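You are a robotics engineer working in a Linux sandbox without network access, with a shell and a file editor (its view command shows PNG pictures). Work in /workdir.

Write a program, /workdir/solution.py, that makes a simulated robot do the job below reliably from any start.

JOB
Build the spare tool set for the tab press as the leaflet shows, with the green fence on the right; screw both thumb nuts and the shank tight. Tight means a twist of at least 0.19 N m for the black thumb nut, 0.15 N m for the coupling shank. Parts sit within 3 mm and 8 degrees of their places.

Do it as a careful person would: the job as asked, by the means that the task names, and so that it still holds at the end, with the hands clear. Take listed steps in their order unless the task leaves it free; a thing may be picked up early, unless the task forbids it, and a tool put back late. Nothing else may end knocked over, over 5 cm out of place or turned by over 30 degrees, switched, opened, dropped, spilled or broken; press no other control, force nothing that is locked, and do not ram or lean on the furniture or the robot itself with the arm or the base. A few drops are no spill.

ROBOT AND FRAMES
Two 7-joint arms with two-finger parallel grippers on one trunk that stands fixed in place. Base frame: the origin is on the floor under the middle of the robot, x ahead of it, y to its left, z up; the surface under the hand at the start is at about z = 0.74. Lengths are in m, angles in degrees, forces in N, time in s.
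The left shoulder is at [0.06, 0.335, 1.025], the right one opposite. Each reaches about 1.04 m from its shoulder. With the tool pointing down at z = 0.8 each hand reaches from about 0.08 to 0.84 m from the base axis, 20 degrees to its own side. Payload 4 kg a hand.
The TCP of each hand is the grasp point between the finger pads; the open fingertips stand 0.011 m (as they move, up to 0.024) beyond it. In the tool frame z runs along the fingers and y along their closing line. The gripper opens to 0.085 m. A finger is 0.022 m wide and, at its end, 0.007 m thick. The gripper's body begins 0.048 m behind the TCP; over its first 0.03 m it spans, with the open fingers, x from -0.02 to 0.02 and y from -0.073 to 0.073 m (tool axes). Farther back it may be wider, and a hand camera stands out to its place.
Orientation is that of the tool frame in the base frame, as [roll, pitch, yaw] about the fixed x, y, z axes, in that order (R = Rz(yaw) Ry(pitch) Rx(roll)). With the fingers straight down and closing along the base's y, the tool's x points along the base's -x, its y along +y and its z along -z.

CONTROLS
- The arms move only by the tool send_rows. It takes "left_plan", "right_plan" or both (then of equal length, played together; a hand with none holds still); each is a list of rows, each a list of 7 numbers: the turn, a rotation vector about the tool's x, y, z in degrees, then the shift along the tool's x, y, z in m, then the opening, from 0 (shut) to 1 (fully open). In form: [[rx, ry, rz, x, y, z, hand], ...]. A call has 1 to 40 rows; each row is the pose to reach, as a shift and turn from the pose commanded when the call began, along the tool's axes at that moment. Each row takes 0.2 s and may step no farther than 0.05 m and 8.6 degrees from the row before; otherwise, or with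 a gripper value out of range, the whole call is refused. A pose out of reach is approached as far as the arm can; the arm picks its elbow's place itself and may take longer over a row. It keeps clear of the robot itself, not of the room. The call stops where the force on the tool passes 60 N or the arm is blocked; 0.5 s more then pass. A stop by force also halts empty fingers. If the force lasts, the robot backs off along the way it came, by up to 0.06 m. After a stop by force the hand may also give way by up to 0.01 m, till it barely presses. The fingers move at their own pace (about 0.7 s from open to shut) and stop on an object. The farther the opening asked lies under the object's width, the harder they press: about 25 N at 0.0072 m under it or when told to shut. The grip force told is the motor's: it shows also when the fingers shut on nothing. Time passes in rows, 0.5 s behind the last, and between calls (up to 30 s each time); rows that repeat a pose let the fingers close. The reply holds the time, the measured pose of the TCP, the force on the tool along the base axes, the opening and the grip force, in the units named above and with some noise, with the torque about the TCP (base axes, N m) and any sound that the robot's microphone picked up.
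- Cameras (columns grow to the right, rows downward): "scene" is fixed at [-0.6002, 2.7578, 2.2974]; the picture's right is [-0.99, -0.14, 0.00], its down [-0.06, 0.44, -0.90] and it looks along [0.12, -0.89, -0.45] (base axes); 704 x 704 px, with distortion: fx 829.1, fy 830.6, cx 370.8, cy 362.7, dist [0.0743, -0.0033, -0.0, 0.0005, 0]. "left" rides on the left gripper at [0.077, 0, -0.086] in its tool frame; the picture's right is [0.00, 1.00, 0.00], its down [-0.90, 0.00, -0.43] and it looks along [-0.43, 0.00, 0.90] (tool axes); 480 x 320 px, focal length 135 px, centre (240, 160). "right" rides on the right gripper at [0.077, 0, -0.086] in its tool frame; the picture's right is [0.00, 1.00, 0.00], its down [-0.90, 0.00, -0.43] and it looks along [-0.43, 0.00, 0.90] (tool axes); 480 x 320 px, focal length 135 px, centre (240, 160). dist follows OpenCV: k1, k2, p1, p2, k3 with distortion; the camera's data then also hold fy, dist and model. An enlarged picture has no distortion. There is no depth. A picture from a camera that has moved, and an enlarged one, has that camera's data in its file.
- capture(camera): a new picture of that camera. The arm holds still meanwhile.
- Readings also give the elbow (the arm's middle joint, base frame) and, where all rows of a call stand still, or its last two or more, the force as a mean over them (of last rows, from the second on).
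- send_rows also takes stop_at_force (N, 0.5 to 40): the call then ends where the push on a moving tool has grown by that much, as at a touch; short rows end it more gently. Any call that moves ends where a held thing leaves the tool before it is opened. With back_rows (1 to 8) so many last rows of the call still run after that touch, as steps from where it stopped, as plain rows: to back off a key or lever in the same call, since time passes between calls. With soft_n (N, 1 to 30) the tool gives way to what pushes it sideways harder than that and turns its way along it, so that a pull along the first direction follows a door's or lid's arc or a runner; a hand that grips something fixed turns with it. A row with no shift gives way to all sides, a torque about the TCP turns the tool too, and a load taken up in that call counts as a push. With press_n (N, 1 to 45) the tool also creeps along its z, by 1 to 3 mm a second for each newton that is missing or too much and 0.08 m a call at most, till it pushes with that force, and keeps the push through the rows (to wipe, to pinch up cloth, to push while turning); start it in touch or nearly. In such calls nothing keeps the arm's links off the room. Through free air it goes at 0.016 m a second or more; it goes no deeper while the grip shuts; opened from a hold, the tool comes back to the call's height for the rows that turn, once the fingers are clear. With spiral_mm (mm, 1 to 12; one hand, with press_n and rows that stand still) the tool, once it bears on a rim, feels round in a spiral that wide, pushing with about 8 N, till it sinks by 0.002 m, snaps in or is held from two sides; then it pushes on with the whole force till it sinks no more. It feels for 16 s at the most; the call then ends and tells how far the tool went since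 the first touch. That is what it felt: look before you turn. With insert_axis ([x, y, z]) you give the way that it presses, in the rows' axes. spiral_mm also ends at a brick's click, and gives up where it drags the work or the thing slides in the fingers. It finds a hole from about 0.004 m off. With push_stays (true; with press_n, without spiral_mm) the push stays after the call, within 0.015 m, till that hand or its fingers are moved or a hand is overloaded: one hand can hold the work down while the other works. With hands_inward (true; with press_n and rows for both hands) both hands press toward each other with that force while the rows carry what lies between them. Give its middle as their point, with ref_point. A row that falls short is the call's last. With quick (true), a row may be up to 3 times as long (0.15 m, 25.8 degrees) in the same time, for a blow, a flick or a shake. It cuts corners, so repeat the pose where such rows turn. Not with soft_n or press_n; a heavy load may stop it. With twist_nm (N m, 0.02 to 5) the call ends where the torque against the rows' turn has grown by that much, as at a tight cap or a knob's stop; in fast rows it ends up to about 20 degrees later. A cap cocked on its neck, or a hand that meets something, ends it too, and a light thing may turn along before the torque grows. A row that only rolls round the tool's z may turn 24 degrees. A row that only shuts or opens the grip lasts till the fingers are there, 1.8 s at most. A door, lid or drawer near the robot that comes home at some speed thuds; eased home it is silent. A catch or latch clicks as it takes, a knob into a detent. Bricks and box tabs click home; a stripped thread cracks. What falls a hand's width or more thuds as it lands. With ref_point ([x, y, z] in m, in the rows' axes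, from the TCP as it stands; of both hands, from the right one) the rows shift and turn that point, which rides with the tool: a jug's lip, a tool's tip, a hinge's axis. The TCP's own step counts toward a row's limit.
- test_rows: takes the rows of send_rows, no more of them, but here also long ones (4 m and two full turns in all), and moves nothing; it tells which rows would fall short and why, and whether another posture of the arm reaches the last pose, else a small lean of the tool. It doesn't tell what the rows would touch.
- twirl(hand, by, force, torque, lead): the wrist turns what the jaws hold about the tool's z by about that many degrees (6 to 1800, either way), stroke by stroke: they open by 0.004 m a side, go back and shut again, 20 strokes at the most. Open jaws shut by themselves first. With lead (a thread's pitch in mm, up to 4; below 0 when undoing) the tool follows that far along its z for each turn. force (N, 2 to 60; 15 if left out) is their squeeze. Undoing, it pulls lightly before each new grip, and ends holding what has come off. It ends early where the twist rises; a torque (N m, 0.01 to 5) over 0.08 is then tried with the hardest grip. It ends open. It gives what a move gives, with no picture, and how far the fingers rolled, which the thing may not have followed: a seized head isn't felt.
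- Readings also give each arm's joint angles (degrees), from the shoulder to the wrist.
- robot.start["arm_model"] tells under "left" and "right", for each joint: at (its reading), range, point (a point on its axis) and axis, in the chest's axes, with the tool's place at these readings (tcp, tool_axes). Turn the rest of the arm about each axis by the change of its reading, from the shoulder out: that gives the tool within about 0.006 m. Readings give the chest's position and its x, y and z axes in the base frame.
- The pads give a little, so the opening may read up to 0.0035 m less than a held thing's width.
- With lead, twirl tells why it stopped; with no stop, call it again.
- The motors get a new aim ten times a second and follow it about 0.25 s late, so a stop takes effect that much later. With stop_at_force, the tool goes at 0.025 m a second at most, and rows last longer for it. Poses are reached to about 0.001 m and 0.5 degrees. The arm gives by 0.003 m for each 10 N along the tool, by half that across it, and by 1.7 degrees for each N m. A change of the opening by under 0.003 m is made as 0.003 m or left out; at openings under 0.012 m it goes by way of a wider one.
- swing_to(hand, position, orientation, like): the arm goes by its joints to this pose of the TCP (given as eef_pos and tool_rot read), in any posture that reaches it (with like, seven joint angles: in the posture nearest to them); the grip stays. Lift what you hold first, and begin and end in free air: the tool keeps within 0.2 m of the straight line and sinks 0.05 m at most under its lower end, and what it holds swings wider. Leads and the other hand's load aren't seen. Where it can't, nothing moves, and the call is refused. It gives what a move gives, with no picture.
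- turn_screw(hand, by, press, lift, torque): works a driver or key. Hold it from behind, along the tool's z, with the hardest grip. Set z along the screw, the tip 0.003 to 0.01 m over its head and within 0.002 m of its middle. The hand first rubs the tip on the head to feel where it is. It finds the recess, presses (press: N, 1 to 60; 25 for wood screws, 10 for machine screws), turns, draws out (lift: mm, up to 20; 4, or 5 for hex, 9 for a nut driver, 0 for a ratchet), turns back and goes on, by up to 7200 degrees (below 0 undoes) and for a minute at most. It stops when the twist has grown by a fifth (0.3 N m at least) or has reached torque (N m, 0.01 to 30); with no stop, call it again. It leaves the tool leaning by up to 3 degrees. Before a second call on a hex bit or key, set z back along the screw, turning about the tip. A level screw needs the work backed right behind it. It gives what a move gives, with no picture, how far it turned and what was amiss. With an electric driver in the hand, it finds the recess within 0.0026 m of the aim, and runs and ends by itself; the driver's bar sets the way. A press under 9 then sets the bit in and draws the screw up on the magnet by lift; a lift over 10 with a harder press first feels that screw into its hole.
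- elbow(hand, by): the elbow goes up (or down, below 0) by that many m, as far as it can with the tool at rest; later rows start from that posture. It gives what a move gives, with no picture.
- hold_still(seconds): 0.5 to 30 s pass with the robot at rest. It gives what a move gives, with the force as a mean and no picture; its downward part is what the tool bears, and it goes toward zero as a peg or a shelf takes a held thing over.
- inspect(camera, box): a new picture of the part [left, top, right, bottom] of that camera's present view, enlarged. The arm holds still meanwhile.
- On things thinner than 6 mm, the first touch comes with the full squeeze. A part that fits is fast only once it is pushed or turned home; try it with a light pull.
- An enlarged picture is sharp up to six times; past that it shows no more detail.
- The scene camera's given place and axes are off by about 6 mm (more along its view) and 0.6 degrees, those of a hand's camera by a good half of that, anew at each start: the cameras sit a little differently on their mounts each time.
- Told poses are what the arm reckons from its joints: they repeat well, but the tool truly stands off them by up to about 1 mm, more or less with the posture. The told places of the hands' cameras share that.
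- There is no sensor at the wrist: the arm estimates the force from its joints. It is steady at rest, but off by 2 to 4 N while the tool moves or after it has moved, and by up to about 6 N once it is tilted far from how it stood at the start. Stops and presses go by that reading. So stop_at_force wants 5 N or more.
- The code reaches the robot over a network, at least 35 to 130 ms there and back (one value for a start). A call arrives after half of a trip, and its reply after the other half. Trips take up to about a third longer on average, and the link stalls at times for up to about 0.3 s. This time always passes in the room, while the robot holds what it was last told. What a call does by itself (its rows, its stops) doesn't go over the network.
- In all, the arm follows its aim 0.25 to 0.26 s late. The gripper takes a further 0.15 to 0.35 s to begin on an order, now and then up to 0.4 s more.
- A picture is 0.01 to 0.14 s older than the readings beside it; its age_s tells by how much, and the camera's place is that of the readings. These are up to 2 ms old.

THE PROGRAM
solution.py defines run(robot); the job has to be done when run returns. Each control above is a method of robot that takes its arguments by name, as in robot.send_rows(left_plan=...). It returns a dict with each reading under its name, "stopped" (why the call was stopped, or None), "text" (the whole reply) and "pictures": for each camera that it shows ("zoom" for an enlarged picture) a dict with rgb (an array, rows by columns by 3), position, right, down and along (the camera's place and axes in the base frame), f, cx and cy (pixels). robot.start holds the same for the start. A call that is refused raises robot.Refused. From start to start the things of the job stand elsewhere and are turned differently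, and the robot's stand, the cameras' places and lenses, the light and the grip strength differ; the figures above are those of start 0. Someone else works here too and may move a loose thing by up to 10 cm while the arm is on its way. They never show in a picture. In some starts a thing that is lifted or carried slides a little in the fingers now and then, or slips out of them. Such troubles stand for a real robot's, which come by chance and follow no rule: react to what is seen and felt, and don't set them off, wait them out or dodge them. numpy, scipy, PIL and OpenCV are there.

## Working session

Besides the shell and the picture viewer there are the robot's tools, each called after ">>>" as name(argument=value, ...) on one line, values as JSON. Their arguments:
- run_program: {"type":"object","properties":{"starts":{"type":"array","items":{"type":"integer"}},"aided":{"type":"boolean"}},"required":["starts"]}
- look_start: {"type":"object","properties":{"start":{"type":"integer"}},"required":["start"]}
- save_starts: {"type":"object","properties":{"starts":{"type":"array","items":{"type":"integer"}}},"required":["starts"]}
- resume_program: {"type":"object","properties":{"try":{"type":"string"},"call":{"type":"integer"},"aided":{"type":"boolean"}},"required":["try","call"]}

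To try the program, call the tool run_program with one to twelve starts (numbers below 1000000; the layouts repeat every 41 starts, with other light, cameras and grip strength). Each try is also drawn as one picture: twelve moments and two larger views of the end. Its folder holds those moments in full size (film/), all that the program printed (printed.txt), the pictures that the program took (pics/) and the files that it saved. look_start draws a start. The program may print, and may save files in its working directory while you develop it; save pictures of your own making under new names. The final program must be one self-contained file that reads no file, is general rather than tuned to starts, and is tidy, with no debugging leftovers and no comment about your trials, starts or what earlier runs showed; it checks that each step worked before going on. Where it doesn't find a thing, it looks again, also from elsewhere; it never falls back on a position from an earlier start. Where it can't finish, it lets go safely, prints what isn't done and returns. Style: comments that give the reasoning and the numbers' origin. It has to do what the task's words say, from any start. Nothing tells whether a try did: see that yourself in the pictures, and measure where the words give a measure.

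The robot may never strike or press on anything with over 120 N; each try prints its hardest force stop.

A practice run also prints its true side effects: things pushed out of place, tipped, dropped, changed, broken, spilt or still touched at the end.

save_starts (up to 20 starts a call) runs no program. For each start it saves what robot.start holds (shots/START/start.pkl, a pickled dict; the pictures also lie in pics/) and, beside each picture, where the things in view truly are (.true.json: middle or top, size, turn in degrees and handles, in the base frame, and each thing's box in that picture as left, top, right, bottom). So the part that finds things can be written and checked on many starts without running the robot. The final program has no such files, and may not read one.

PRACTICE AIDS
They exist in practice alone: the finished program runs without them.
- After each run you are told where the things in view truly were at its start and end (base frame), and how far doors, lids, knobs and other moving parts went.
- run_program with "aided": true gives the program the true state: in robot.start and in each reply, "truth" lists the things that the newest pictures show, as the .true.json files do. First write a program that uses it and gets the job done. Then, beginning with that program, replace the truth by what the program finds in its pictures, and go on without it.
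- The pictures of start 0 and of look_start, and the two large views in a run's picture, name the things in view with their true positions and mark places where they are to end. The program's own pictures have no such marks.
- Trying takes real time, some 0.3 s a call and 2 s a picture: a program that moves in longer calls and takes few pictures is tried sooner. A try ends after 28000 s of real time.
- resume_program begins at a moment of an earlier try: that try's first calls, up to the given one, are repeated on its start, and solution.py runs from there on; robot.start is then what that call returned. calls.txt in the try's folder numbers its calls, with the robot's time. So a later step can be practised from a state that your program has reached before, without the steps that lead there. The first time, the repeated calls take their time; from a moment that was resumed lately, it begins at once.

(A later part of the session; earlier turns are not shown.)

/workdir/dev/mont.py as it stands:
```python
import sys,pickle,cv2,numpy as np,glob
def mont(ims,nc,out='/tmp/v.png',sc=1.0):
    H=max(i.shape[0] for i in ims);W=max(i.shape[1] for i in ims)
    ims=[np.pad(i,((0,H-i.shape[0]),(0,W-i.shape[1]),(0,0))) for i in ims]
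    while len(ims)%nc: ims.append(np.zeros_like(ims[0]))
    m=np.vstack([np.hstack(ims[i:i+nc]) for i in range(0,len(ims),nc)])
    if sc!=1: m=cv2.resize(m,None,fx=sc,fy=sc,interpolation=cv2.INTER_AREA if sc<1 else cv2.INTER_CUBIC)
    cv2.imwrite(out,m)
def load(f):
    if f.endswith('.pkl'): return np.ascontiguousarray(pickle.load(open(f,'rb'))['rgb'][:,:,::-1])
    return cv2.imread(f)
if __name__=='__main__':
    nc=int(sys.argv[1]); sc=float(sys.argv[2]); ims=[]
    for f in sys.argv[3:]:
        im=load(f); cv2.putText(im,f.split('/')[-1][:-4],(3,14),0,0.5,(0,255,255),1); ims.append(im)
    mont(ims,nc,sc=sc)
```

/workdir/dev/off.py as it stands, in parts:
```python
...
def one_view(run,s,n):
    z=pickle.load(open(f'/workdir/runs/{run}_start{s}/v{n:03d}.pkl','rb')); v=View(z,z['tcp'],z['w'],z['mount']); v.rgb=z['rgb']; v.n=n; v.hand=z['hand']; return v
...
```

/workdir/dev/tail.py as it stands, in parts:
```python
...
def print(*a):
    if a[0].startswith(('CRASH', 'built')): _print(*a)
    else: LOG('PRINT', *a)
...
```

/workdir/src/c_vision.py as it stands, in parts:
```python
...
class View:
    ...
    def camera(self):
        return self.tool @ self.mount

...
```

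```bash
cd /workdir; for s in 0 5 9 15 8; do echo "-- $s"; grep -h "^plan\|TROUBLE\|^   guard\|^   thumb\|truth \|DROP\|merit v" runs/026_start$s/log.txt | cut -c1-130 | sed 's/  */ /g' | sed -n "/DROP/,\$p" | grep -v injected; done
```

```text
-- 0
DROP at [610 200]
 guard [646. 195. 742.] yaw 135 up 90 m 0.75
 truth smoked guard [646, 195, 742] yaw -45.0 tilt 90
plan [0s] === 0 guard c34.5 aside=1 from [646. 195. 742.] l [ -0. 0. 0. 135.] w50 skew 0 to [310. -53. 762.] [ 0. 0. -0. 90.]
 merit v115 guard 0.79 at [646.7 194.7 741.9] up 90 moved 0.7
 merit v118 guard 0.76 at [646.6 194.6 741.9] up 90 moved 0.1
TROUBLE pick the fingers shut on 0 mm, not on the guard
 guard [648. 196. 742.] yaw 135 up 90 m 0.74
 truth smoked guard [648, 196, 742] yaw -45.0 tilt 90
plan [0s] === 0 guard c45.0 aside=1 from [648. 196. 742.] l [ 0. 0. -0. 315.] w50 skew 0 to [310. 113. 762.] [ 0. -0. 0. 90.]
 merit v163 guard 0.61 at [647.7 195.5 741.9] up 90 moved 0.4
 merit v166 guard 0.54 at [647.7 195.5 741.9] up 90 moved 0.0
TROUBLE pick the fingers shut on 0 mm, not on the guard
 guard [648. 196. 742.] yaw 135 up 90 m 0.72
 truth smoked guard [648, 196, 742] yaw -45.0 tilt 90
plan [1s] === 0 guard c3.0 aside=1 from [648. 196. 742.] l [ -0. -0. 0. 135.] PUSH to [660. 208. 767.] [ 0. -0. 0. 135.]
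 merit v211 guard 0.37 at [647.3 195.6 741.9] up 90 moved 0.4
 merit v214 guard 0.40 at [647.2 195.7 741.9] up 90 moved 0.1
-- 5
DROP at [650 120]
 guard [724. 135. 746.] yaw 100 up 82 m 0.27
 truth smoked guard [723, 135, 752] yaw -80.0 tilt 66
 merit v126 guard 0.04 at [552.1 -45.3 818. ] up 1
plan [0s] === 0 guard c32.2 aside=1 from [724. 135. 746.] l [ -2. -9. 0. 100.] w50 skew 0 to [473. 114. 762.] [ -0. 0. 0. 2
 merit v130 guard 0.41 at [723.2 136.5 744.6] up 74 moved 2.4
 merit v133 guard 0.67 at [722.8 134.8 751.1] up 66 moved 6.7
TROUBLE approach the guard has been moved
 guard [723. 134. 751.] yaw 99 up 67 m 0.55
 truth smoked guard [723, 135, 752] yaw -80.0 tilt 66
plan [1s] === 0 guard c6.2 aside=1 from [723. 134. 751.] l [ -0. -0. 0. 122.] PUSH to [701. 169. 767.] [ 0. -0. 0. 122.]
 merit v173 guard 0.53 at [723.2 134.4 750.4] up 68 moved 0.7
 merit v176 guard 0.55 at [723. 134.4 750.8] up 66 moved 0.4
-- 9
DROP at [400 240]
 guard [448. 239. 742.] yaw 77 up 90 m 0.73
 truth smoked guard [447, 239, 742] yaw -103.0 tilt 90
plan [0s] === 0 guard c32.2 aside=1 from [448. 239. 742.] l [ -0. 0. 0. 257.] w50 skew 0 to [367. 46. 762.] [-0. -0. 0. 30.]
 merit v115 guard 0.78 at [447.5 238.6 741.9] up 90 moved 0.6
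 merit v118 guard 0.66 at [447.6 238.7 741.9] up 90 moved 0.2
TROUBLE play the left arm was stopped in row 10 (left hand): the held thing left the tool; the commanded pose is now the measured 
TROUBLE see_held the guard has slipped out
 guard [403. 125. 742.] yaw 80 up 90 m 0.72
 truth smoked guard [402, 125, 742] yaw -100.0 tilt 90
plan [0s] === 0 guard c32.2 aside=1 from [403. 125. 742.] l [ -0. -0. 0. 260.] w50 skew 0 to [367. 46. 762.] [-0. -0. 0. 30.]
 merit v166 guard 0.83 at [402.7 125. 741.9] up 90 moved 0.3
 merit v169 guard 0.76 at [402.7 125. 741.9] up 90 moved 0.1
TROUBLE play the left arm was stopped in row 11 (left hand): the held thing left the tool; the commanded pose is now the measured 
TROUBLE see_held the guard has slipped out
 guard [389. 13. 753.] yaw 47 up 76 m 0.49
 truth smoked guard [389, 13, 750] yaw -133.0 tilt 77
plan [0s] === 0 guard c36.1 aside=1 from [389. 13. 753.] r [ -8. -12. 0. 226.] w50 skew 0 to [ 373. -134. 763.] [ 0. 0. -0
 merit v215 guard 0.85 at [388.4 13.4 750. ] up 77 moved 2.8
 merit v218 guard 0.85 at [388.3 13.4 750.3] up 77 moved 0.3
-- 15
DROP at [520 220]
 guard [546. 218. 748.] yaw 54 up 85 m 0.62
 truth smoked guard [546, 218, 748] yaw -126.0 tilt 86
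plan [0s] === 0 guard c32.3 aside=1 from [546. 218. 748.] l [ 1. -7. 0. 233.] w50 skew 0 to [544. 23. 763.] [ 0. -0. 0. 60.]
 merit v115 guard 0.79 at [545.9 218. 746.5] up 85 moved 1.1
 merit v118 guard 0.79 at [545.9 217.8 746.9] up 86 moved 0.4
TROUBLE play the left arm was stopped in row 8 (left hand): the held thing left the tool; the commanded pose is now the measured o
TROUBLE see_held the guard has slipped out
 guard [557. 147. 755.] yaw 5 up 89 m 0.55
 truth smoked guard [557, 147, 755] yaw -175.0 tilt 90
plan [0s] === 0 guard c33.6 aside=1 from [557. 147. 755.] l [ 1. -18. 0. 185.] w50 skew 0 to [544. 23. 762.] [ 0. -0. 0. 60.]
 merit v165 guard 0.75 at [557.2 147. 754. ] up 89 moved 0.8
 merit v168 guard 0.76 at [557.4 147. 754.1] up 90 moved 0.3
plan [1s] === 0 guard c0.5 aside=0 from [350. -20. 765.] l [ 0. -0. 0. 150.] w4 skew 0 to [387. 98. 850.] [ -0. 0. 0. 144
 merit v192 guard 0.56 at [350.5 -19.6 765. ] up 0 moved 0.7
 merit v195 guard 0.43 at [350.7 -19.2 765. ] up 0 moved 0.4
-- 8
DROP at [ 450 -140]
 thumb nut [ 667. -111. 747.] yaw 0 up 0 m 0.74
 thumb nut [ 454. -103. 747.] yaw 22 up 180 m 0.61
 truth black thumb nut [667, -111, 747] yaw 59.0 tilt 0
plan [3s] === 0 thumb nut c27.3 aside=1 from [ 454. -103. 747.] r [-18. 24. 0. 217.] w25 skew 0 to [440. 18. 765.] [-52. -30.
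 merit v113 thumb nut 0.54 at [ 454.4 -103.5 747. ] up 180 moved 0.2
 merit v116 thumb nut 0.00 at [ 437.9 -105.1 747. ] up 180 moved 16.5
TROUBLE approach the thumb nut isn't seen where it was
 thumb nut [ 667. -111. 747.] yaw -0 up 0 m 0.78
 thumb nut [556. -19. 759.] yaw 1 up 13 m 0.24
 truth black thumb nut [667, -111, 747] yaw 59.0 tilt 0
plan [1s] === 0 thumb nut c0.2 aside=0 from [556. -19. 759.] l [-11. -6. 0. 120.] w25 skew 0 to [567. 178. 820.] [ 0. -0. 0
 merit v168 thumb nut 0.04 at [556.9 -20.3 759.4] up 13 moved 1.7
TROUBLE approach the thumb nut isn't seen where it was
 thumb nut [ 667. -111. 747.] yaw -0 up 0 m 0.84
 thumb nut [557. -19. 759.] yaw 5 up 13 m 0.22
 truth black thumb nut [667, -111, 747] yaw 59.0 tilt 0
plan [1s] === 0 thumb nut c0.2 aside=0 from [557. -19. 759.] l [-12. -6. 0. 95.] w25 skew 0 to [567. 178. 820.] [ 0. -0. 0
 merit v221 thumb nut 0.14 at [555.8 -20.4 759.1] up 13 moved 1.7
TROUBLE approach the thumb nut isn't seen where it was
```

```bash
cd /workdir; for s in 0 9 15; do echo "-- $s"; sed -n '/w50 skew/,/TROUBLE/p' runs/026_start$s/log.txt | grep "^  #" | cut -c1-150 | sed 's/  */ /g' | sed -n 4,8p; done; echo; sed -n '/c33.6/,$p' runs/026_start15/log.txt | grep "^  #" | cut -c1-150 | sed 's/  */ /g' | sed -n 5,16p; cd dev; cat > t51.py <<'EOF'
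from off import *
d='/workdir/runs/026_start8/'
ns=sorted(int(re.findall(r'v(\d+)',f)[-1]) for f in glob.glob(d+'v*.pkl')); print([n for n in ns if 110<n<175])
ims=[cv2.imread(d+'f113.jpg'),cv2.imread(d+'f116.jpg')]
for n in ns:
    if 116<n<152:
        v=one_view('026',8,n); c=v.camera[:3,3]
        if c[0]<520 and c[1]<0: ims.append(np.ascontiguousarray(v.rgb[:,:,::-1])); print(n,c.round())
for i,o in enumerate(ims): cv2.imwrite(f'/tmp/o{i}.png',o)
EOF
python3 t51.py; python3 mont.py 2 1 /tmp/o[0-5].png
```

```text
-- 0
 #116 t=216.3 (1.9s) l 2 p=[627.8 213.3 885. ] att=[ -0. 0. 0. 135.] w=57.1 F=[-0.7, -1.2, 0.3] Mz=0.1 
 #117 t=220.7 (7.9s) l 19 {'stop_at_force': 10} p=[627.5 214. 792.5] att=[ 0. -0. 0. 135.] w=57.1 F=[-1.4, -1.1, 0.3] Mz=0.23 
 #119 t=222.1 (2.2s) l 2 p=[627.6 214. 792.8] att=[ 0. -0. 0. 135.] w=57.1 F=[-1.4, -1.1, 0.3] Mz=0.22 
 #120 t=224.1 (4.3s) l 7 {'stop_at_force': 10} p=[627.1 214.1 764.2] att=[ -0. 0. 0. 136.] w=57.1 F=[-1.6, 0.0, 4.6] Mz=0.15 
 #121 t=225.9 (4.1s) l 3 p=[628.3 212.4 767.7] att=[ -0. -0. 0. 135.] w=0.0 F=[-1.2, -0.8, 10.5] Mz=-0.05 
-- 9
 #116 t=217.3 (1.7s) l 2 p=[453.1 265.3 882.9] att=[ 0. 0. -0. 257.] w=64.3 F=[-0.3, -1.7, 0.4] Mz=0.03 
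 #117 t=221.7 (8.0s) l 19 {'stop_at_force': 10} p=[453.9 264.8 792.4] att=[ 0. 0. -0. 257.] w=64.3 F=[0.0, -0.7, -0.2] Mz=0.02 
 #119 t=222.9 (2.0s) l 2 p=[454. 264.7 792.6] att=[ 0. 0. -0. 257.] w=64.3 F=[0.0, -0.7, -0.2] Mz=0.03 
 #120 t=224.9 (3.8s) l 7 {'stop_at_force': 10} p=[453.6 265.4 762.6] att=[ 0. 0. -0. 257.] w=64.3 F=[-0.2, -1.7, -0.2] Mz=0.03 
 #121 t=227.0 (5.7s) l 3 p=[453.5 265.4 763. ] att=[ 0. 0. -0. 257.] w=49.9 F=[-0.2, -1.7, -0.3] Mz=0.05 
-- 15
 #116 t=218.7 (2.0s) l 2 p=[523.8 195.3 888.1] att=[ 1. -6. 0. 234.] w=64.0 F=[-1.7, -2.7, -3.3] Mz=0.14 
 #117 t=223.0 (6.5s) l 19 {'stop_at_force': 10} p=[524.4 194.7 795. ] att=[ 1. -6. 0. 234.] w=64.0 F=[1.8, -1.8, -0.5] Mz=0.2 
 #119 t=224.3 (1.7s) l 2 p=[524.5 194.9 795.5] att=[ 1. -7. 0. 234.] w=64.0 F=[2.5, -1.3, -0.4] Mz=0.21 
 #120 t=226.1 (2.7s) l 6 {'stop_at_force': 10} p=[527.6 195.6 765.6] att=[ 1. -6. 0. 234.] w=64.0 F=[-1.2, -0.8, -0.1] Mz=0.1 
 #121 t=227.8 (3.3s) l 3 p=[527.5 195.7 765.9] att=[ 1. -6. 0. 234.] w=50.0 F=[-1.2, -0.9, -0.1] Mz=0.09 

 #167 t=316.0 (4.7s) l 19 {'stop_at_force': 10} p=[516.6 143.5 793. ] att=[ 1. -17. 0. 185.] w=64.0 F=[0.0, -0.5, -1.3] Mz=0.02 
 #169 t=317.2 (1.9s) l 2 p=[517. 142.4 794.1] att=[ 2. -16. 0. 186.] w=64.0 F=[-0.1, -1.7, -1.3] Mz=0.04 
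 #170 t=319.2 (3.7s) l 7 {'stop_at_force': 10} p=[526.3 143.9 765.7] att=[ 2. -16. 0. 186.] w=64.0 F=[-1.8, -0.1, -1.3] Mz=0.03 
 #171 t=321.4 (3.6s) l 3 p=[526. 143.9 765.6] att=[ 2. -16. 0. 185.] w=50.0 F=[-1.0, 0.5, -1.5] Mz=0.01 
 #172 t=323.0 (3.3s) l 5 {'stop_at_force': 25} p=[526. 144.2 790.2] att=[ 2. -16. 0. 185.] w=50.0 F=[-0.6, 1.1, -1.2] Mz=0.12 
 #173 t=326.4 (8.0s) l 14 p=[500. 0. 940.] att=[-45. 0. 0. 180.] w=50.0 F=[1.5, -0.2, -1.7] Mz=-0.27 
 #175 t=331.1 (10.0s) r 17 p=[551.9 -80.6 987.9] att=[ 45. 0. -0. 177.] w=30.4 F=[1.1, -1.3, -0.2] Mz=0.12 
 #176 t=334.1 (6.7s) r 12 {'stop_at_force': 10} p=[553.2 -39.8 945.7] att=[ 45. 0. -0. 177.] w=30.4 F=[1.7, -1.2, 1.7] Mz=0.3 
 #177 t=335.8 (5.9s) r 3 p=[553.3 -39.9 945.7] att=[ 45. 0. -0. 176.] w=3.8 F=[1.3, 1.5, 1.6] Mz=0.31 
 #178 t=337.0 (2.4s) l 3 p=[500. -0.2 939.8] att=[-45. 0. 0. 180.] w=64.0 F=[1.1, -0.9, -1.8] Mz=-0.17 
 #179 t=341.5 (10.1s) l 20 {'stop_at_force': 15} p=[ 499.8 70.8 1011.2] att=[-45. 0. 0. 180.] w=64.0 F=[-0.8, -0.4, -1.0] Mz=-0.02 
 #180 t=342.3 (1.8s) l 1 p=[ 499.9 70.6 1010.9] att=[-45. 0. 0. 180.] w=64.0 F=[-0.6, -0.5, -1.2] Mz=-0.05 
[111, 113, 116, 120, 122, 124, 126, 128, 130, 132, 134, 138, 140, 142, 144, 146, 148, 150, 152, 156, 158, 160, 162, 164, 166, 168, 172, 174]
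138 [ 368. -262. 1036.]
140 [ 499. -263. 1034.]
150 [ 498.  -53. 1036.]
```

View /tmp/v.png

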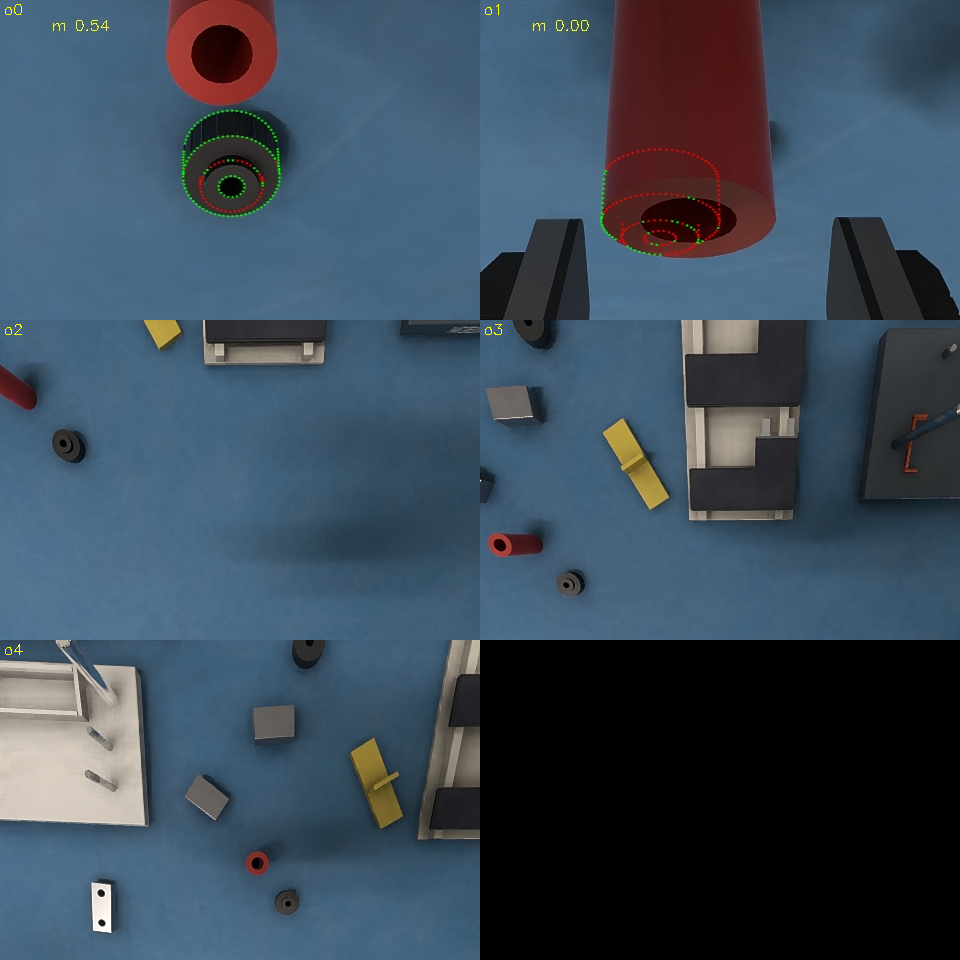

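```bash
cd /workdir; wc -l src/*.py; cat src/h_job.py
```

```text
   73 src/a_head.py
  172 src/b_shapes.py
  254 src/c_vision.py
  108 src/d_parts.py
  187 src/e_search.py
  228 src/f_arm.py
  262 src/g_bench.py
  532 src/h_job.py
 1816 total
# ---------------------------------------------------------------------------------------------
# The job
# ---------------------------------------------------------------------------------------------

PITCH = {NUT: 1.0, SHANK: 1.25}                  # M6 and M8
TORQUE = 0.3                                     # N m; the task asks for 0.19 and 0.15


def around(shape, T, margin):
    """The corners of a box round the shape."""
    points = shape.points()
    return apply(T, list(itertools.product(*zip(points.min(0) - margin, points.max(0) + margin))))


class Job:
    def __init__(self, robot):
        self.arms = [Arm(robot, "left", 1), Arm(robot, "right", -1)]
        self.base = None
        self.built = []                          # the steps that are done
        self.loose = []                          # the parts that lie about
        self.clutter = None
        self.doubts = []                         # (kind, place, merit) where a close look didn't convince
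        self.failures = []                       # tool poses of grasps that went wrong
        self.fumbled = {RAM}                     # kinds that may not lie as laid out
        self.carried = set()                     # kinds that have been picked up

    def assembly(self):
        return [(BASE.shape, self.base)] + [(step.kind.shape, self.base @ step.place) for step in self.built]

    def lying(self, *but):
        return [part.thing for part in self.loose if part not in but]

    def things(self, *but):
        return self.assembly() + self.lying(*but)

    def next_step(self, kind):
        return next(step for step in STEPS[len(self.built):] if step.kind is kind)

    def use(self, arm):
        for other in self.arms:
            if other is not arm:
                other.park()

    # ---- Looking ----

    def survey(self, attempt):
        """Looks the bench over with both hands, from other places at each attempt, and finds the base and
        the parts that are still needed."""
        views, aside = [], (0, 45, -45)[attempt % 3]
        for arm in sorted(self.arms, key=lambda arm: arm.parked):
            self.use(arm)
            for x, y in [(x, 310) for x in (370, 500, 630, 730)] + [(x, 100) for x in (730, 630, 500, 370)]:
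                # The camera is on the far side and 300 mm up; the box is what the fingers leave free.
                camera = pose((x, (y + aside) * arm.side, TABLE + 300), turn(Y, -8) @ turn(Z, 180) @ DOWN)
                arm.travel(camera @ pose(-MOUNT[:3, 3]))
                views.append(arm.look(box=(120, 8, 360, 168)))
        if self.base is None:
            self.find_base(views)
        elif any(arm.base is None for arm in self.arms):
            self.find_base(views, [self.base])
        else:
            T, share = self.base_if_shoved(nearest_views(views, self.base), self.assembly()[1:])
            if share > 0.5 and np.any(np.greater(distance(T, self.base), (2.5, 1))):     # more than the arms disagree
                for arm in self.arms:
                    arm.base = T @ inv(self.base) @ arm.base
                self.base = T
        self.take_stock(views)

    def base_if_shoved(self, views, others):
        """The base's pose and its agreement, sought more widely: fingers that lose a part may shut on a post."""
        starts = [aligned(BASE.shape, self.base @ pose(R=turn(Z, a)), views, others, 12) for a in (-4, -2, 0, 2, 4)]
        return max((fit(BASE.shape, T, views, FLAT, (3, 2, 1.5, 1, 0.7, 0.5), others) for T in starts),
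                   key=lambda result: result[1])

    def find_base(self, views, guesses=()):
        built = self.assembly()[1:] if self.built else []
        found = [T for _, T in search(BASE, views, BASE.rests)[:3]] + list(guesses)
        found = [fit(BASE.shape, T, nearest_views(views, T), FLAT, (12, 8, 6, 4, 3, 2, 1.5, 1), built) for T in found]
        if not found:
            raise Trouble("the base isn't found")
        self.base = max(found, key=lambda result: result[1])[0]
        for arm in sorted(self.arms, key=lambda arm: arm.parked):
            self.calibrate(arm)

    def views_of_base(self, arm):
        """Close pictures of the base from all round."""
        self.use(arm)
        away = (self.base[:3, 3] - arm.shoulder) * (1, 1, 0)
        frame = pose(self.base[:3, 3] - unit(away) * max(0, norm(away) - 600), turn(Z, heading(away)))
        views = []
        for place, lean, roll in (((-60, 0, 190), (0, 0, 0), 180), ((30, 0, 140), (0, 0, 0), 100),
                                  ((0, -30, 150), (0, -18, 0), 45), ((0, 50, 150), (-20, 0, 0), 150),
                                  ((0, -50, 150), (20, 0, 0), 220), ((0, 0, 140), (0, 0, 0), 300)):
            arm.travel(arm.raised(frame @ pose(place, turn(lean) @ turn(Z, roll) @ DOWN)))
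            views.append(arm.look(apply(self.base, BASE_BOX)))
        return views

    def calibrate(self, arm):
        """The told mounts are a few mm off; pictures of the base from all round give the true one."""
        arm.base, before = None, arm.mount.copy()
        T, share = calibrate(BASE.shape, self.base, self.views_of_base(arm), self.assembly()[1:])
        if share < (0.5 if self.built else 0.62):                    # a true match with the bare base has 0.75
            arm.mount[:] = before
            raise Trouble("the base isn't seen well enough")
        self.base = arm.base = T

    def take_stock(self, views):
        """First takes the parts that are plainly there as laid out. The rest are then sought among those:
        in every way that they can lie, then leaning on something, and on the base."""
        needed = collections.Counter(step.kind for step in STEPS[len(self.built):])
        clutter, self.loose, found = clutter_map(views), [], []

        def take(parts, least):
            for part in parts:
                doubts = [m for kind, at, m in self.doubts if kind is part.kind and norm(at - part.T[:3, 3]) < 6]
                part.merit, part.doubted = min([part.merit] + doubts), bool(doubts)
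            found.extend(parts)
            for part in sorted(found, key=lambda part: -part.merit):
                taken = any(part.holds(other) or other.holds(part) for other in self.loose)
                if needed[part.kind] and part.merit >= least and not taken:
                    needed[part.kind] -= 1
                    self.loose.append(part)
            self.clutter = without(clutter, self.things())

        def leaning(kind, views, rough, spread):
            # Leaning poses fit more things by chance, so they count for less.
            polished = [polish(kind, T, views, self.things()) for T in rough]
            return [Part(kind, T, 0.9 * score, spread) for score, T in polished]

        take([Part(kind, T, score) for kind in needed if kind not in self.fumbled
              for score, T in search(kind, views, kind.sought[:1], self.assembly())], PLAIN)
        parts = []
        for kind, count in (+needed).items():
            these = search(kind, views, kind.sought if kind in self.fumbled else kind.sought[:1], self.things())
            if kind is RAM:
                these = ram_poses([T for _, T in these], views, self.things())
            parts += [Part(kind, T, score) for score, T in these]
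            if kind in self.fumbled - {RAM} and sum(score > PLAIN + 0.1 for score, _ in these) < count:
                parts += leaning(kind, views, [T for _, T in these[:count + 2]], FREE)
        take(parts, PLAIN)
        lost = [kind for kind in +needed if kind in self.carried]
        if lost:
            arm = min(self.arms, key=lambda arm: norm(arm.shoulder - self.base[:3, 3]))
            self.base = arm.base
            close, corners = self.views_of_base(arm), apply(self.base, BASE_BOX)[:, :2]
            area = (*corners.min(0) - 60, *corners.max(0) + 60)
            for kind in lost:
                rough = [T for _, T in search(kind, close, kind.rests, self.things(), area)[:3]]
                place = self.base @ self.next_step(kind).place       # it may have slipped on its way down
                found += leaning(kind, close, rough + [place, shifted(place, 8 * Z)], PROPPED)
        take([], LIKELY)

    def see_held(self, arm, kind, guesses=()):
        """Measures how the part sits in the hand. Tells whether it is seen there."""
        if not arm.holding:
            raise Trouble(f"the {kind.name} has slipped out")
        guesses = [arm.load[1], *guesses]
        view = arm.look(around(kind.shape, arm.pose @ guesses[0], 8))
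        axes, highest = view.tool[:3, :3], max((view.tool @ G)[2, 3] for G in guesses) + 2    # nothing slides up

        def best(starts, spread, reaches):
            fits = [fit(kind.shape, view.tool @ G, [view], spread, reaches, (), axes) for G in starts]
            return max(fits, key=lambda result: result[1] - (result[0][2, 3] > highest))

        # One picture tells depth and tilt poorly, so the part is taken not to have slid unless that fits worse.
        T, share = best(guesses, (2, 0.6, 0.4, 0.2, 0.2, 1), (2.5, 2, 1.5, 1, 0.7, 0.5, 0.5))
        slides = [pose((0, 0, z)) @ pose(G[:3, 3], turn(Y, a) @ G[:3, :3])
                  for G in guesses for z in (0, 5) for a in (0, -12, 12)]
        slid, better = best(slides, (8, 0.8, 8, 2, 20, 2), (5, 4, 3, 2, 1.5, 1, 0.7, 0.5, 0.5))
        if better > share + 0.08 and slid[2, 3] < highest:
            T, share = slid, better
        if share > 0.3:
            arm.load = kind.shape, inv(view.tool) @ T
        return share > 0.3

    def see_base(self, arm):
        """Measures the base with the same camera, in the same posture, as the part that is to go on it."""
        self.base = arm.base
        for rise in (0, 70):                     # from higher up, the held part hides less of it
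            if rise:
                arm.move(shifted(arm.aim, rise * Z))
            view = arm.look(apply(self.base, BASE_BOX))
            others = self.things()[1:] + ([(arm.load[0], arm.pose @ arm.load[1])] if arm.load else [])
            T, share = fit(BASE.shape, self.base, [view], (1, 1, 0.3, 0.05, 0.05, 1),
                           (3, 2, 1.5, 1, 0.7, 0.5, 0.5), others)
            shoved, better = self.base_if_shoved([view], others) if share < 0.55 else (T, share)
            if better > share + 0.1:
                T, share = shoved, better
            if share > 0.35:
                self.base = arm.base = T
                return
        arm.base = None
        raise Trouble("the base isn't where it was")

    def see_placed(self, arm, step):
        """How high the step's part sits over its place, or None if it isn't seen there. Only a threaded
        part can be there and yet higher: it rests on the start of its thread."""
        self.see_base(arm)
        kind, place = step.kind, self.base @ step.place
        view = arm.look(around(kind.shape, place, 15))
        heights, spread = ((0, 3, 6), (0.2, 0.2, 3, 1, 1, 1)) if kind in PITCH else ([0], (2, 2, 0.7, 1, 1, 2))
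        T, _ = max((fit(kind.shape, shifted(place, z * Z), [view], spread, (2, 1.5, 1, 0.7, 0.5), self.assembly(),
                        place[:3, :3]) for z in heights), key=lambda result: result[1])
        off = (T - place)[:3, 3]
        # The task allows 3 mm and 8 degrees.
        there = norm(off[:2] if kind in PITCH else off) < 2.7 and angle_between(T[:3, 2], Z) < 6
        return off[2] if there and merit(kind, T, [view], self.assembly()) > 0.25 else None

    # ---- Planning ----

    def ways_to_take(self, part):
        return ways_to_take(self.arms, part, Room(self.things(part), self.clutter), self.failures)

    def way_to_push(self, part):
        ram = [other for other in self.loose if other.kind is RAM and other is not part]     # too heavy to shove
        return way_to_push(self.arms, part, self.assembly() + [other.thing for other in ram], self.lying(part, *ram),
                           self.clutter, self.failures)

    def plan(self, step):
        """The best way to go on with the step. The part may have to be put down first: to turn it up,
        to bring it into reach or to change hands. Or another part has to be moved out of its way."""
        set_room = Room(self.assembly(), self.clutter * 0)
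        strays = [part for part in self.loose if lies_on(part.thing, self.assembly()[0])]
        ways = {part: self.ways_to_take(part) for part in strays or self.loose if part.kind is step.kind}
        options = []
        for these, arm in itertools.product(ways.values(), self.arms):
            for way in [way for way in these if way.grasp.final and way.arm is arm][:12]:
                more, goal = way_to_build(arm, way.grasp, step, self.base, set_room)
                options.append(way._replace(cost=way.cost + more + 0.5 * arm.parked, goal=goal))
        if cheapest(options).cost > 7:
            options += [self.way_aside(these) for these in ways.values()]
        best = cheapest(options)
        others = self.in_the_way(best) if ways or not strays else strays
        for other in others:
            aside = self.way_aside(self.ways_to_take(other))
            if aside.cost < BLOCKED:
                return aside
        if best.cost >= BLOCKED:
            best = cheapest([self.way_to_push(part) for part in ways or strays])
        if best.cost >= BLOCKED:
            raise Trouble(f"no way is found to take the {step.kind.name}" if ways else f"no {step.kind.name} is found")
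        return best

    def in_the_way(self, way):
        """The loose parts that lie on the way's part, or that leave the fingers no room at it."""
        part = way.part
        ram = [other for other in self.loose if other.kind is RAM and other is not part and RAM not in self.carried]
        if part is None or (part.doubted and ram):
            return ram                           # it is large enough to hide a part
        near = [other for other in self.loose if other is not part and distance(other.T, part.T)[0] < 170]
        return [other for other in near if lies_on(other.thing, part.thing)] + [
            other for other in near
            if Room([other.thing], self.clutter * 0).cost(part.T @ way.grasp.tool, way.opening) >= BLOCKED]

    def way_aside(self, ways):
        """The best of these ways to take a part, with a free place on the mat to put it on."""
        if not ways:
            return cheapest(ways)
        part, kind, options = ways[0].part, ways[0].part.kind, []
        step = self.next_step(kind)
        room, set_room = Room(self.things(part), self.clutter), Room(self.assembly(), self.clutter * 0)
        spots = free_spots(kind, self.things(part), self.clutter)
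        builds = [(way_to_build(arm, grasp, step, self.base, set_room)[0], arm, grasp)
                  for grasp in upright_grasps(kind) for arm in self.arms]

        @functools.lru_cache(None)
        def onward(spot, rest):
            T = spots[spot] @ kind.rests[rest]
            if uprightness(kind, T) > 1:
                tools = [(T @ grasp.tool, openings(grasp.pinch)[1]) for grasp in turning_grasps(kind, rest)]
                costs = [min(arm.strain(tool) for arm in self.arms) + room.cost(tool, width) for tool, width in tools]
                return 10 + uprightness(kind, T) / 10 + min([10] + costs)
            return min(30, *(cost + arm.strain(T @ grasp.tool) for cost, arm, grasp in builds))

        seen = set()
        for way in ways:
            arm, settled = way.arm, way.grasp.settled
            key = arm, way.grasp.pinch.width, *np.round((part.T @ settled)[2, :3], 1) + 0
            if key in seen or way.cost > ways[0].cost + 6:
                continue
            seen.add(key)
            holds = {(rest, *np.round((T @ pose(R=R) @ settled)[2], 1) + 0): T @ pose(R=R) @ settled
                     for rest, T in enumerate(kind.rests) for R in kind.alike}
            for (rest, *_), hold in holds.items():
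                for spot in range(len(spots)) if lean_of(hold) <= STEEPEST and abs(hold[2, 1]) < 0.2 else ():
                    T = spots[spot] @ hold
                    more = max(arm.strain(T), arm.strain(backed(T, 30))) + (lean_of(T) / 40) ** 2
                    if more < np.inf:
                        more += 3 + onward(spot, rest) + spot // 2 / 10
                        options.append(way._replace(cost=way.cost + more, goal=T, aside=True))
        checked = []
        for way in sorted(options, key=lambda way: way.cost):
            if way.cost > cheapest(checked).cost:
                break
            checked.append(way._replace(cost=way.cost + room.cost(way.goal, way.opening)))
        return cheapest(checked)

    # ---- Handling ----

    def approach(self, way):
        """Brings the fingers to the part, and looks twice on the way."""
        part, arm, tool, kind, views = way.part, way.arm, way.grasp.tool, way.part.kind, []
        self.use(arm)
        arm.opening = way.opening
        arm.travel(arm.raised(backed(part.T @ tool, 30)))
        for back in (30, 0):
            # The second look, from close by, also tells whether the part still lies there.
            views.append(arm.look(around(kind.shape, part.T, 12)))
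            score, T = refit(kind, part.T, views, part.spread, self.things(part))
            if score < (LIKELY if part.doubted or not back else SURE):
                self.doubts.append((kind, part.T[:3, 3], max(score, LIKELY)))
                self.failures.append(part.T @ tool)
                raise Trouble(f"the {kind.name} isn't seen where it was")
            if not back and distance(T, part.T)[0] > 5:
                raise Trouble(f"the {kind.name} has been moved")
            part.T, goal = T, backed(T @ tool, back)
            arm.move(shifted(goal, Z * (arm.aim[2, 3] - goal[2, 3])) if back else backed(goal, 30))
            shift = (goal - arm.aim)[:3, 3]
            if arm.feel(shift, 10, () if back else [32]) < norm(shift) - 3:
                self.failures.append(T @ tool)
                arm.move(shifted(arm.aim, -unit(shift) * 25))
                raise Trouble(f"the fingers met something on their way to the {kind.name}")

    def push(self, way):
        arm, shift = way.arm, (way.goal - way.part.T @ way.grasp.tool)[:3, 3]
        self.approach(way)
        self.failures.append(arm.aim)            # if the part stays here, another push is to be tried
        arm.feel(shift, 15)                      # the heaviest part weighs 4 N
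        arm.feel(-4 * unit(shift), 12)
        arm.feel(30 * Z, 15)

    def pick(self, way):
        """Takes the part and lifts it. Returns another guess at how it may sit in the hand."""
        part, arm, grasp, kind = way.part, way.arm, way.grasp, way.part.kind
        self.approach(way)
        as_it_lay = inv(arm.pose) @ part.T
        arm.grip(0)
        if not max(2, grasp.pinch.width - 4.5) < arm.width < grasp.pinch.width + 6:
            self.failures.append(arm.pose)
            width = arm.width
            self.let_go(arm, way.opening)
            raise Trouble(f"the fingers shut on {width:.0f} mm, not on the {kind.name}")
        if distance(grasp.tool, grasp.settled)[1] < 1:
            as_it_lay[1, 3] = inv(grasp.settled)[1, 3]               # the fingers centre it
        arm.load = kind.shape, as_it_lay
        self.loose.remove(part)
        self.carried.add(kind)
        arm.feel(25 * Z, 25)
        return [inv(grasp.settled)] if distance(as_it_lay, inv(grasp.settled))[1] > 1.5 else []

    def let_go(self, arm, opening, back=25):
        arm.grip(opening)
        arm.load = None
        arm.feel(-back * arm.aim[:3, 2], 15)

    def put_down(self, way, guesses=()):
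        arm, kind = way.arm, way.part.kind
        arm.travel(shifted(way.goal, 30 * Z))
        self.see_held(arm, kind, guesses)
        T = kind.nearest(way.goal @ inv(way.grasp.settled), arm.pose @ arm.load[1])
        goal = T @ inv(arm.load[1])
        arm.move(shifted(goal, 20 * Z))
        arm.feel(-26 * Z, 6, [15, 20, 25])
        self.loose.append(Part(kind, T))
        self.let_go(arm, way.opening)

    def hand_over(self, way):
        """Passes the guard, held by its edges, to the other hand, which takes its upper edge by the faces.
        The hands lean towards each other by 45 degrees. Returns the way in which it is then held."""
        giver, taker = sorted(self.arms, key=lambda arm: arm is not way.arm)
        giver.travel(pose((500, 0, TABLE + 200), turn(X, -45 * giver.side) @ turn(Z, 180) @ DOWN))
        self.see_held(giver, GUARD)
        holds = [(giver.pose @ giver.load[1] @ pose(R=R) @ grasp.tool, grasp)
                 for R in GUARD.alike for grasp in upright_grasps(GUARD)]
        # At the free end, the two hands' fingers and links pass each other.
        tool, grasp = min(holds, key=lambda h: taker.strain(h[0]) + lean_of(h[0]) - abs(h[0] - giver.pose)[0, 3])
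        taker.opening = 30
        taker.travel(backed(tool, 60))
        if taker.feel(60 * tool[:3, 2], 10) > 57:
            taker.grip(0)
        if not (taker.holding and taker.width < 8):
            self.let_go(taker, 30)
            raise Trouble("the other hand didn't get it")
        taker.load = GUARD.shape, inv(grasp.tool)
        return way._replace(arm=taker, grasp=grasp, opening=openings(grasp.pinch)[0])

    def build_in(self, way, step, guesses):
        """Brings the held part to its place and lets it go there."""
        arm, kind, goal = way.arm, step.kind, way.goal
        arm.travel(shifted(goal, (step.drop + 12) * Z))
        for _ in range(3):
            self.see_base(arm)
            if not self.see_held(arm, kind, guesses):
                raise Trouble(f"the {kind.name} isn't seen in the hand")
            goal = kind.nearest(self.base @ step.place, arm.pose @ arm.load[1]) @ inv(arm.load[1])
            if lean_of(goal) > 20 or arm.strain(goal) == np.inf:
                raise Trouble(f"the {kind.name} has slid too far in the hand")
            if self.lower(arm, step, goal):
                return self.let_go(arm, way.grasp.pinch.width + 3.6)
            arm.feel(Z * (goal[2, 3] + step.drop + 12 - arm.pose[2, 3]), 25)
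            arm.move(shifted(goal, (step.drop + 12) * Z))
        raise Trouble(f"the {kind.name} doesn't go down")

    def lower(self, arm, step, goal):
        """Brings the held part straight down to its seat. Tells whether it got there."""
        way = step.drop + 3
        # A threaded part goes 2 mm down its stud before the thread holds it up.
        seat = goal[2, 3] + (step.drop - 1.2 if step.kind in PITCH else 2)
        arm.move(shifted(goal, way * Z))
        arm.feel(-(way + 10) * Z, 8, [3, 7, way, way + 4, way + 8])
        if arm.pose[2, 3] > seat and arm.play([arm.aim] * 2, press_n=10, spiral_mm=3):
            arm.feel((goal[2, 3] - 4 - arm.pose[2, 3]) * Z, 12, [0])
        return arm.pose[2, 3] < seat

    def finish(self, step):
        """Looks whether the step's part is at its place, and screws it tight if it has a thread."""
        set_room, grasp = Room(self.assembly(), self.clutter * 0), upright_grasps(step.kind)[0]
        ways = [Way(cost + 3 * arm.parked + distance(arm.aim, goal)[1] / 90, None, arm, grasp, OPEN, goal)
                for arm in self.arms for grasp in upright_grasps(step.kind)[:2]
                for cost, goal in [way_to_build(arm, grasp, step, self.base, set_room)] if cost < np.inf]
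        arm, hold = cheapest(ways).arm, inv(self.base) @ cheapest(ways).goal
        self.use(arm)
        arm.opening = min(OPEN, grasp.pinch.width + 30)
        arm.travel(shifted(self.base @ hold, 60 * Z))
        tight = step.kind not in PITCH
        for calls in range(8):
            height = self.see_placed(arm, step)
            # Six calls make ten turns, more than the thread has: then the hardest grip slides on a tight part.
            if height is None or ((tight or calls > 5) and height < 2.5):
                return height is not None
            tight = self.screw(arm, step, shifted(self.base @ hold, height * Z), back_off=tight, hard=height < 2.5)
            arm.move(shifted(self.base @ hold, 60 * Z))
        raise Trouble(f"the {step.kind.name} doesn't come tight")

    def screw(self, arm, step, goal, back_off, hard):
        """Turns the part on till it is tight or the call's time is up. Tells whether it is tight."""
        arm.opening = step.kind.pinches[0].width + 9
        joints, lead = arm.reply[arm.name + "_joint angles"], PITCH[step.kind]
        arm.move(shifted(goal, 20 * Z))
        if arm.feel(-20 * Z, 10) < 17:
            raise Trouble(f"the fingers met something on their way to the {step.kind.name}")
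        if back_off:                             # it came tight too high up, so it is cocked on its thread
            arm.call("twirl", hand=arm.name, by=-270, lead=-lead)
        stopped = arm.call("twirl", hand=arm.name, by=1080, force=60 if hard else 15, torque=TORQUE, lead=lead) or ""
        slip = re.search(r"at about ([\d.]+) N m", stopped)           # the pads may slip before that torque
        tight = "rose to the torque" in stopped or bool(slip and float(slip[1]) > 0.23)
        if tight:                                # a last pull, since the twist is only estimated; the pads may slip
            arm.call("twirl", hand=arm.name, by=60, force=60, torque=1.5 * TORQUE, lead=lead)
        arm.restart()
        arm.opening = max(arm.width, arm.opening)
        arm.feel(25 * Z, 15)
        arm.rise(goal[2, 3] + 90)
        arm.swing(shifted(goal, 90 * Z), joints)                     # the strokes leave the wrist wound up
        return tight

    def free_hands(self, way):
        """Puts down what is still held."""
        if way and way.arm.holding:
            self.use(way.arm)
            way.arm.feel(Z * max(1, (way.arm.raised(way.arm.aim) - way.arm.aim)[2, 3]), 25)
            aside = self.way_aside([way._replace(cost=0)])
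            if aside.cost == np.inf:
                aside = way._replace(goal=way.part.T @ way.grasp.settled)        # back where it came from
            self.put_down(aside)
        for arm in self.arms:
            arm.load = None
            arm.park()

    def may_be_in_place(self, step):
        """Whether a part that was lost may have dropped into its place: one is seen nowhere else."""
        place, elsewhere = self.base @ step.place, 0
        for part in self.loose:
            if part.kind is step.kind and part.merit > PLAIN:
                T = part.kind.nearest(part.T, place)
                elsewhere += norm((T - place)[:2, 3]) > 2.5 or distance(T, place)[1] > 4
        return elsewhere < sum(later.kind is step.kind for later in STEPS[len(self.built):])

    def do(self, step):
        """Does one step of the leaflet. After any mishap it frees its hands and looks the bench over anew."""
        way, troubled, brought, attempts, planned = None, self.clutter is None, False, itertools.count(), 0
        for count in range(14):
            if count > planned + 5:              # it has looked from all its places, and has found no way
                break
            try:
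                if troubled:
                    self.free_hands(way)
                    self.survey(next(attempts))
                    if brought and self.may_be_in_place(step) and self.finish(step):
                        self.clutter = None
                        return
                    brought = False
                way, planned = self.plan(step), count
                # Where a part was pushed, or another was moved off it, the bench looks different.
                troubled = way.grasp.pinch is None or way.part.kind is not step.kind
                if way.grasp.pinch is None:
                    self.fumbled.add(way.part.kind)
                    self.push(way)
                elif way.grasp.pinch is GUARD.pinches[1]:
                    self.pick(way)
                    giver, way = way.arm, self.hand_over(way)
                    self.let_go(giver, 64, 100)
                    self.free_hands(way)
                elif way.aside:
                    self.put_down(way, self.pick(way))
                else:
                    guesses, brought = self.pick(way), True
                    self.build_in(way, step, guesses)
                    if self.finish(step):
                        return
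                    raise Trouble("it isn't seen at its place")
            except Trouble as trouble:
                print(f"{step.kind.name}: {trouble}")
                self.fumbled |= {step.kind, way.part.kind if way else RAM}
                troubled = True
        self.free_hands(way)
        raise Trouble(f"the {step.kind.name} can't be built in")


def run(robot):
    job = Job(robot)
    try:
        for step in STEPS:
            job.do(step)
            job.built.append(step)
        print("The tool set is built, and the nuts and the shank are tight.")
    except Trouble as trouble:
        print(f"Stopped: {trouble}. Not done:", ", ".join(step.kind.name for step in STEPS[len(job.built):]))
    for arm in job.arms:
        try:
            arm.park()
        except Trouble as trouble:
            print(trouble)
```

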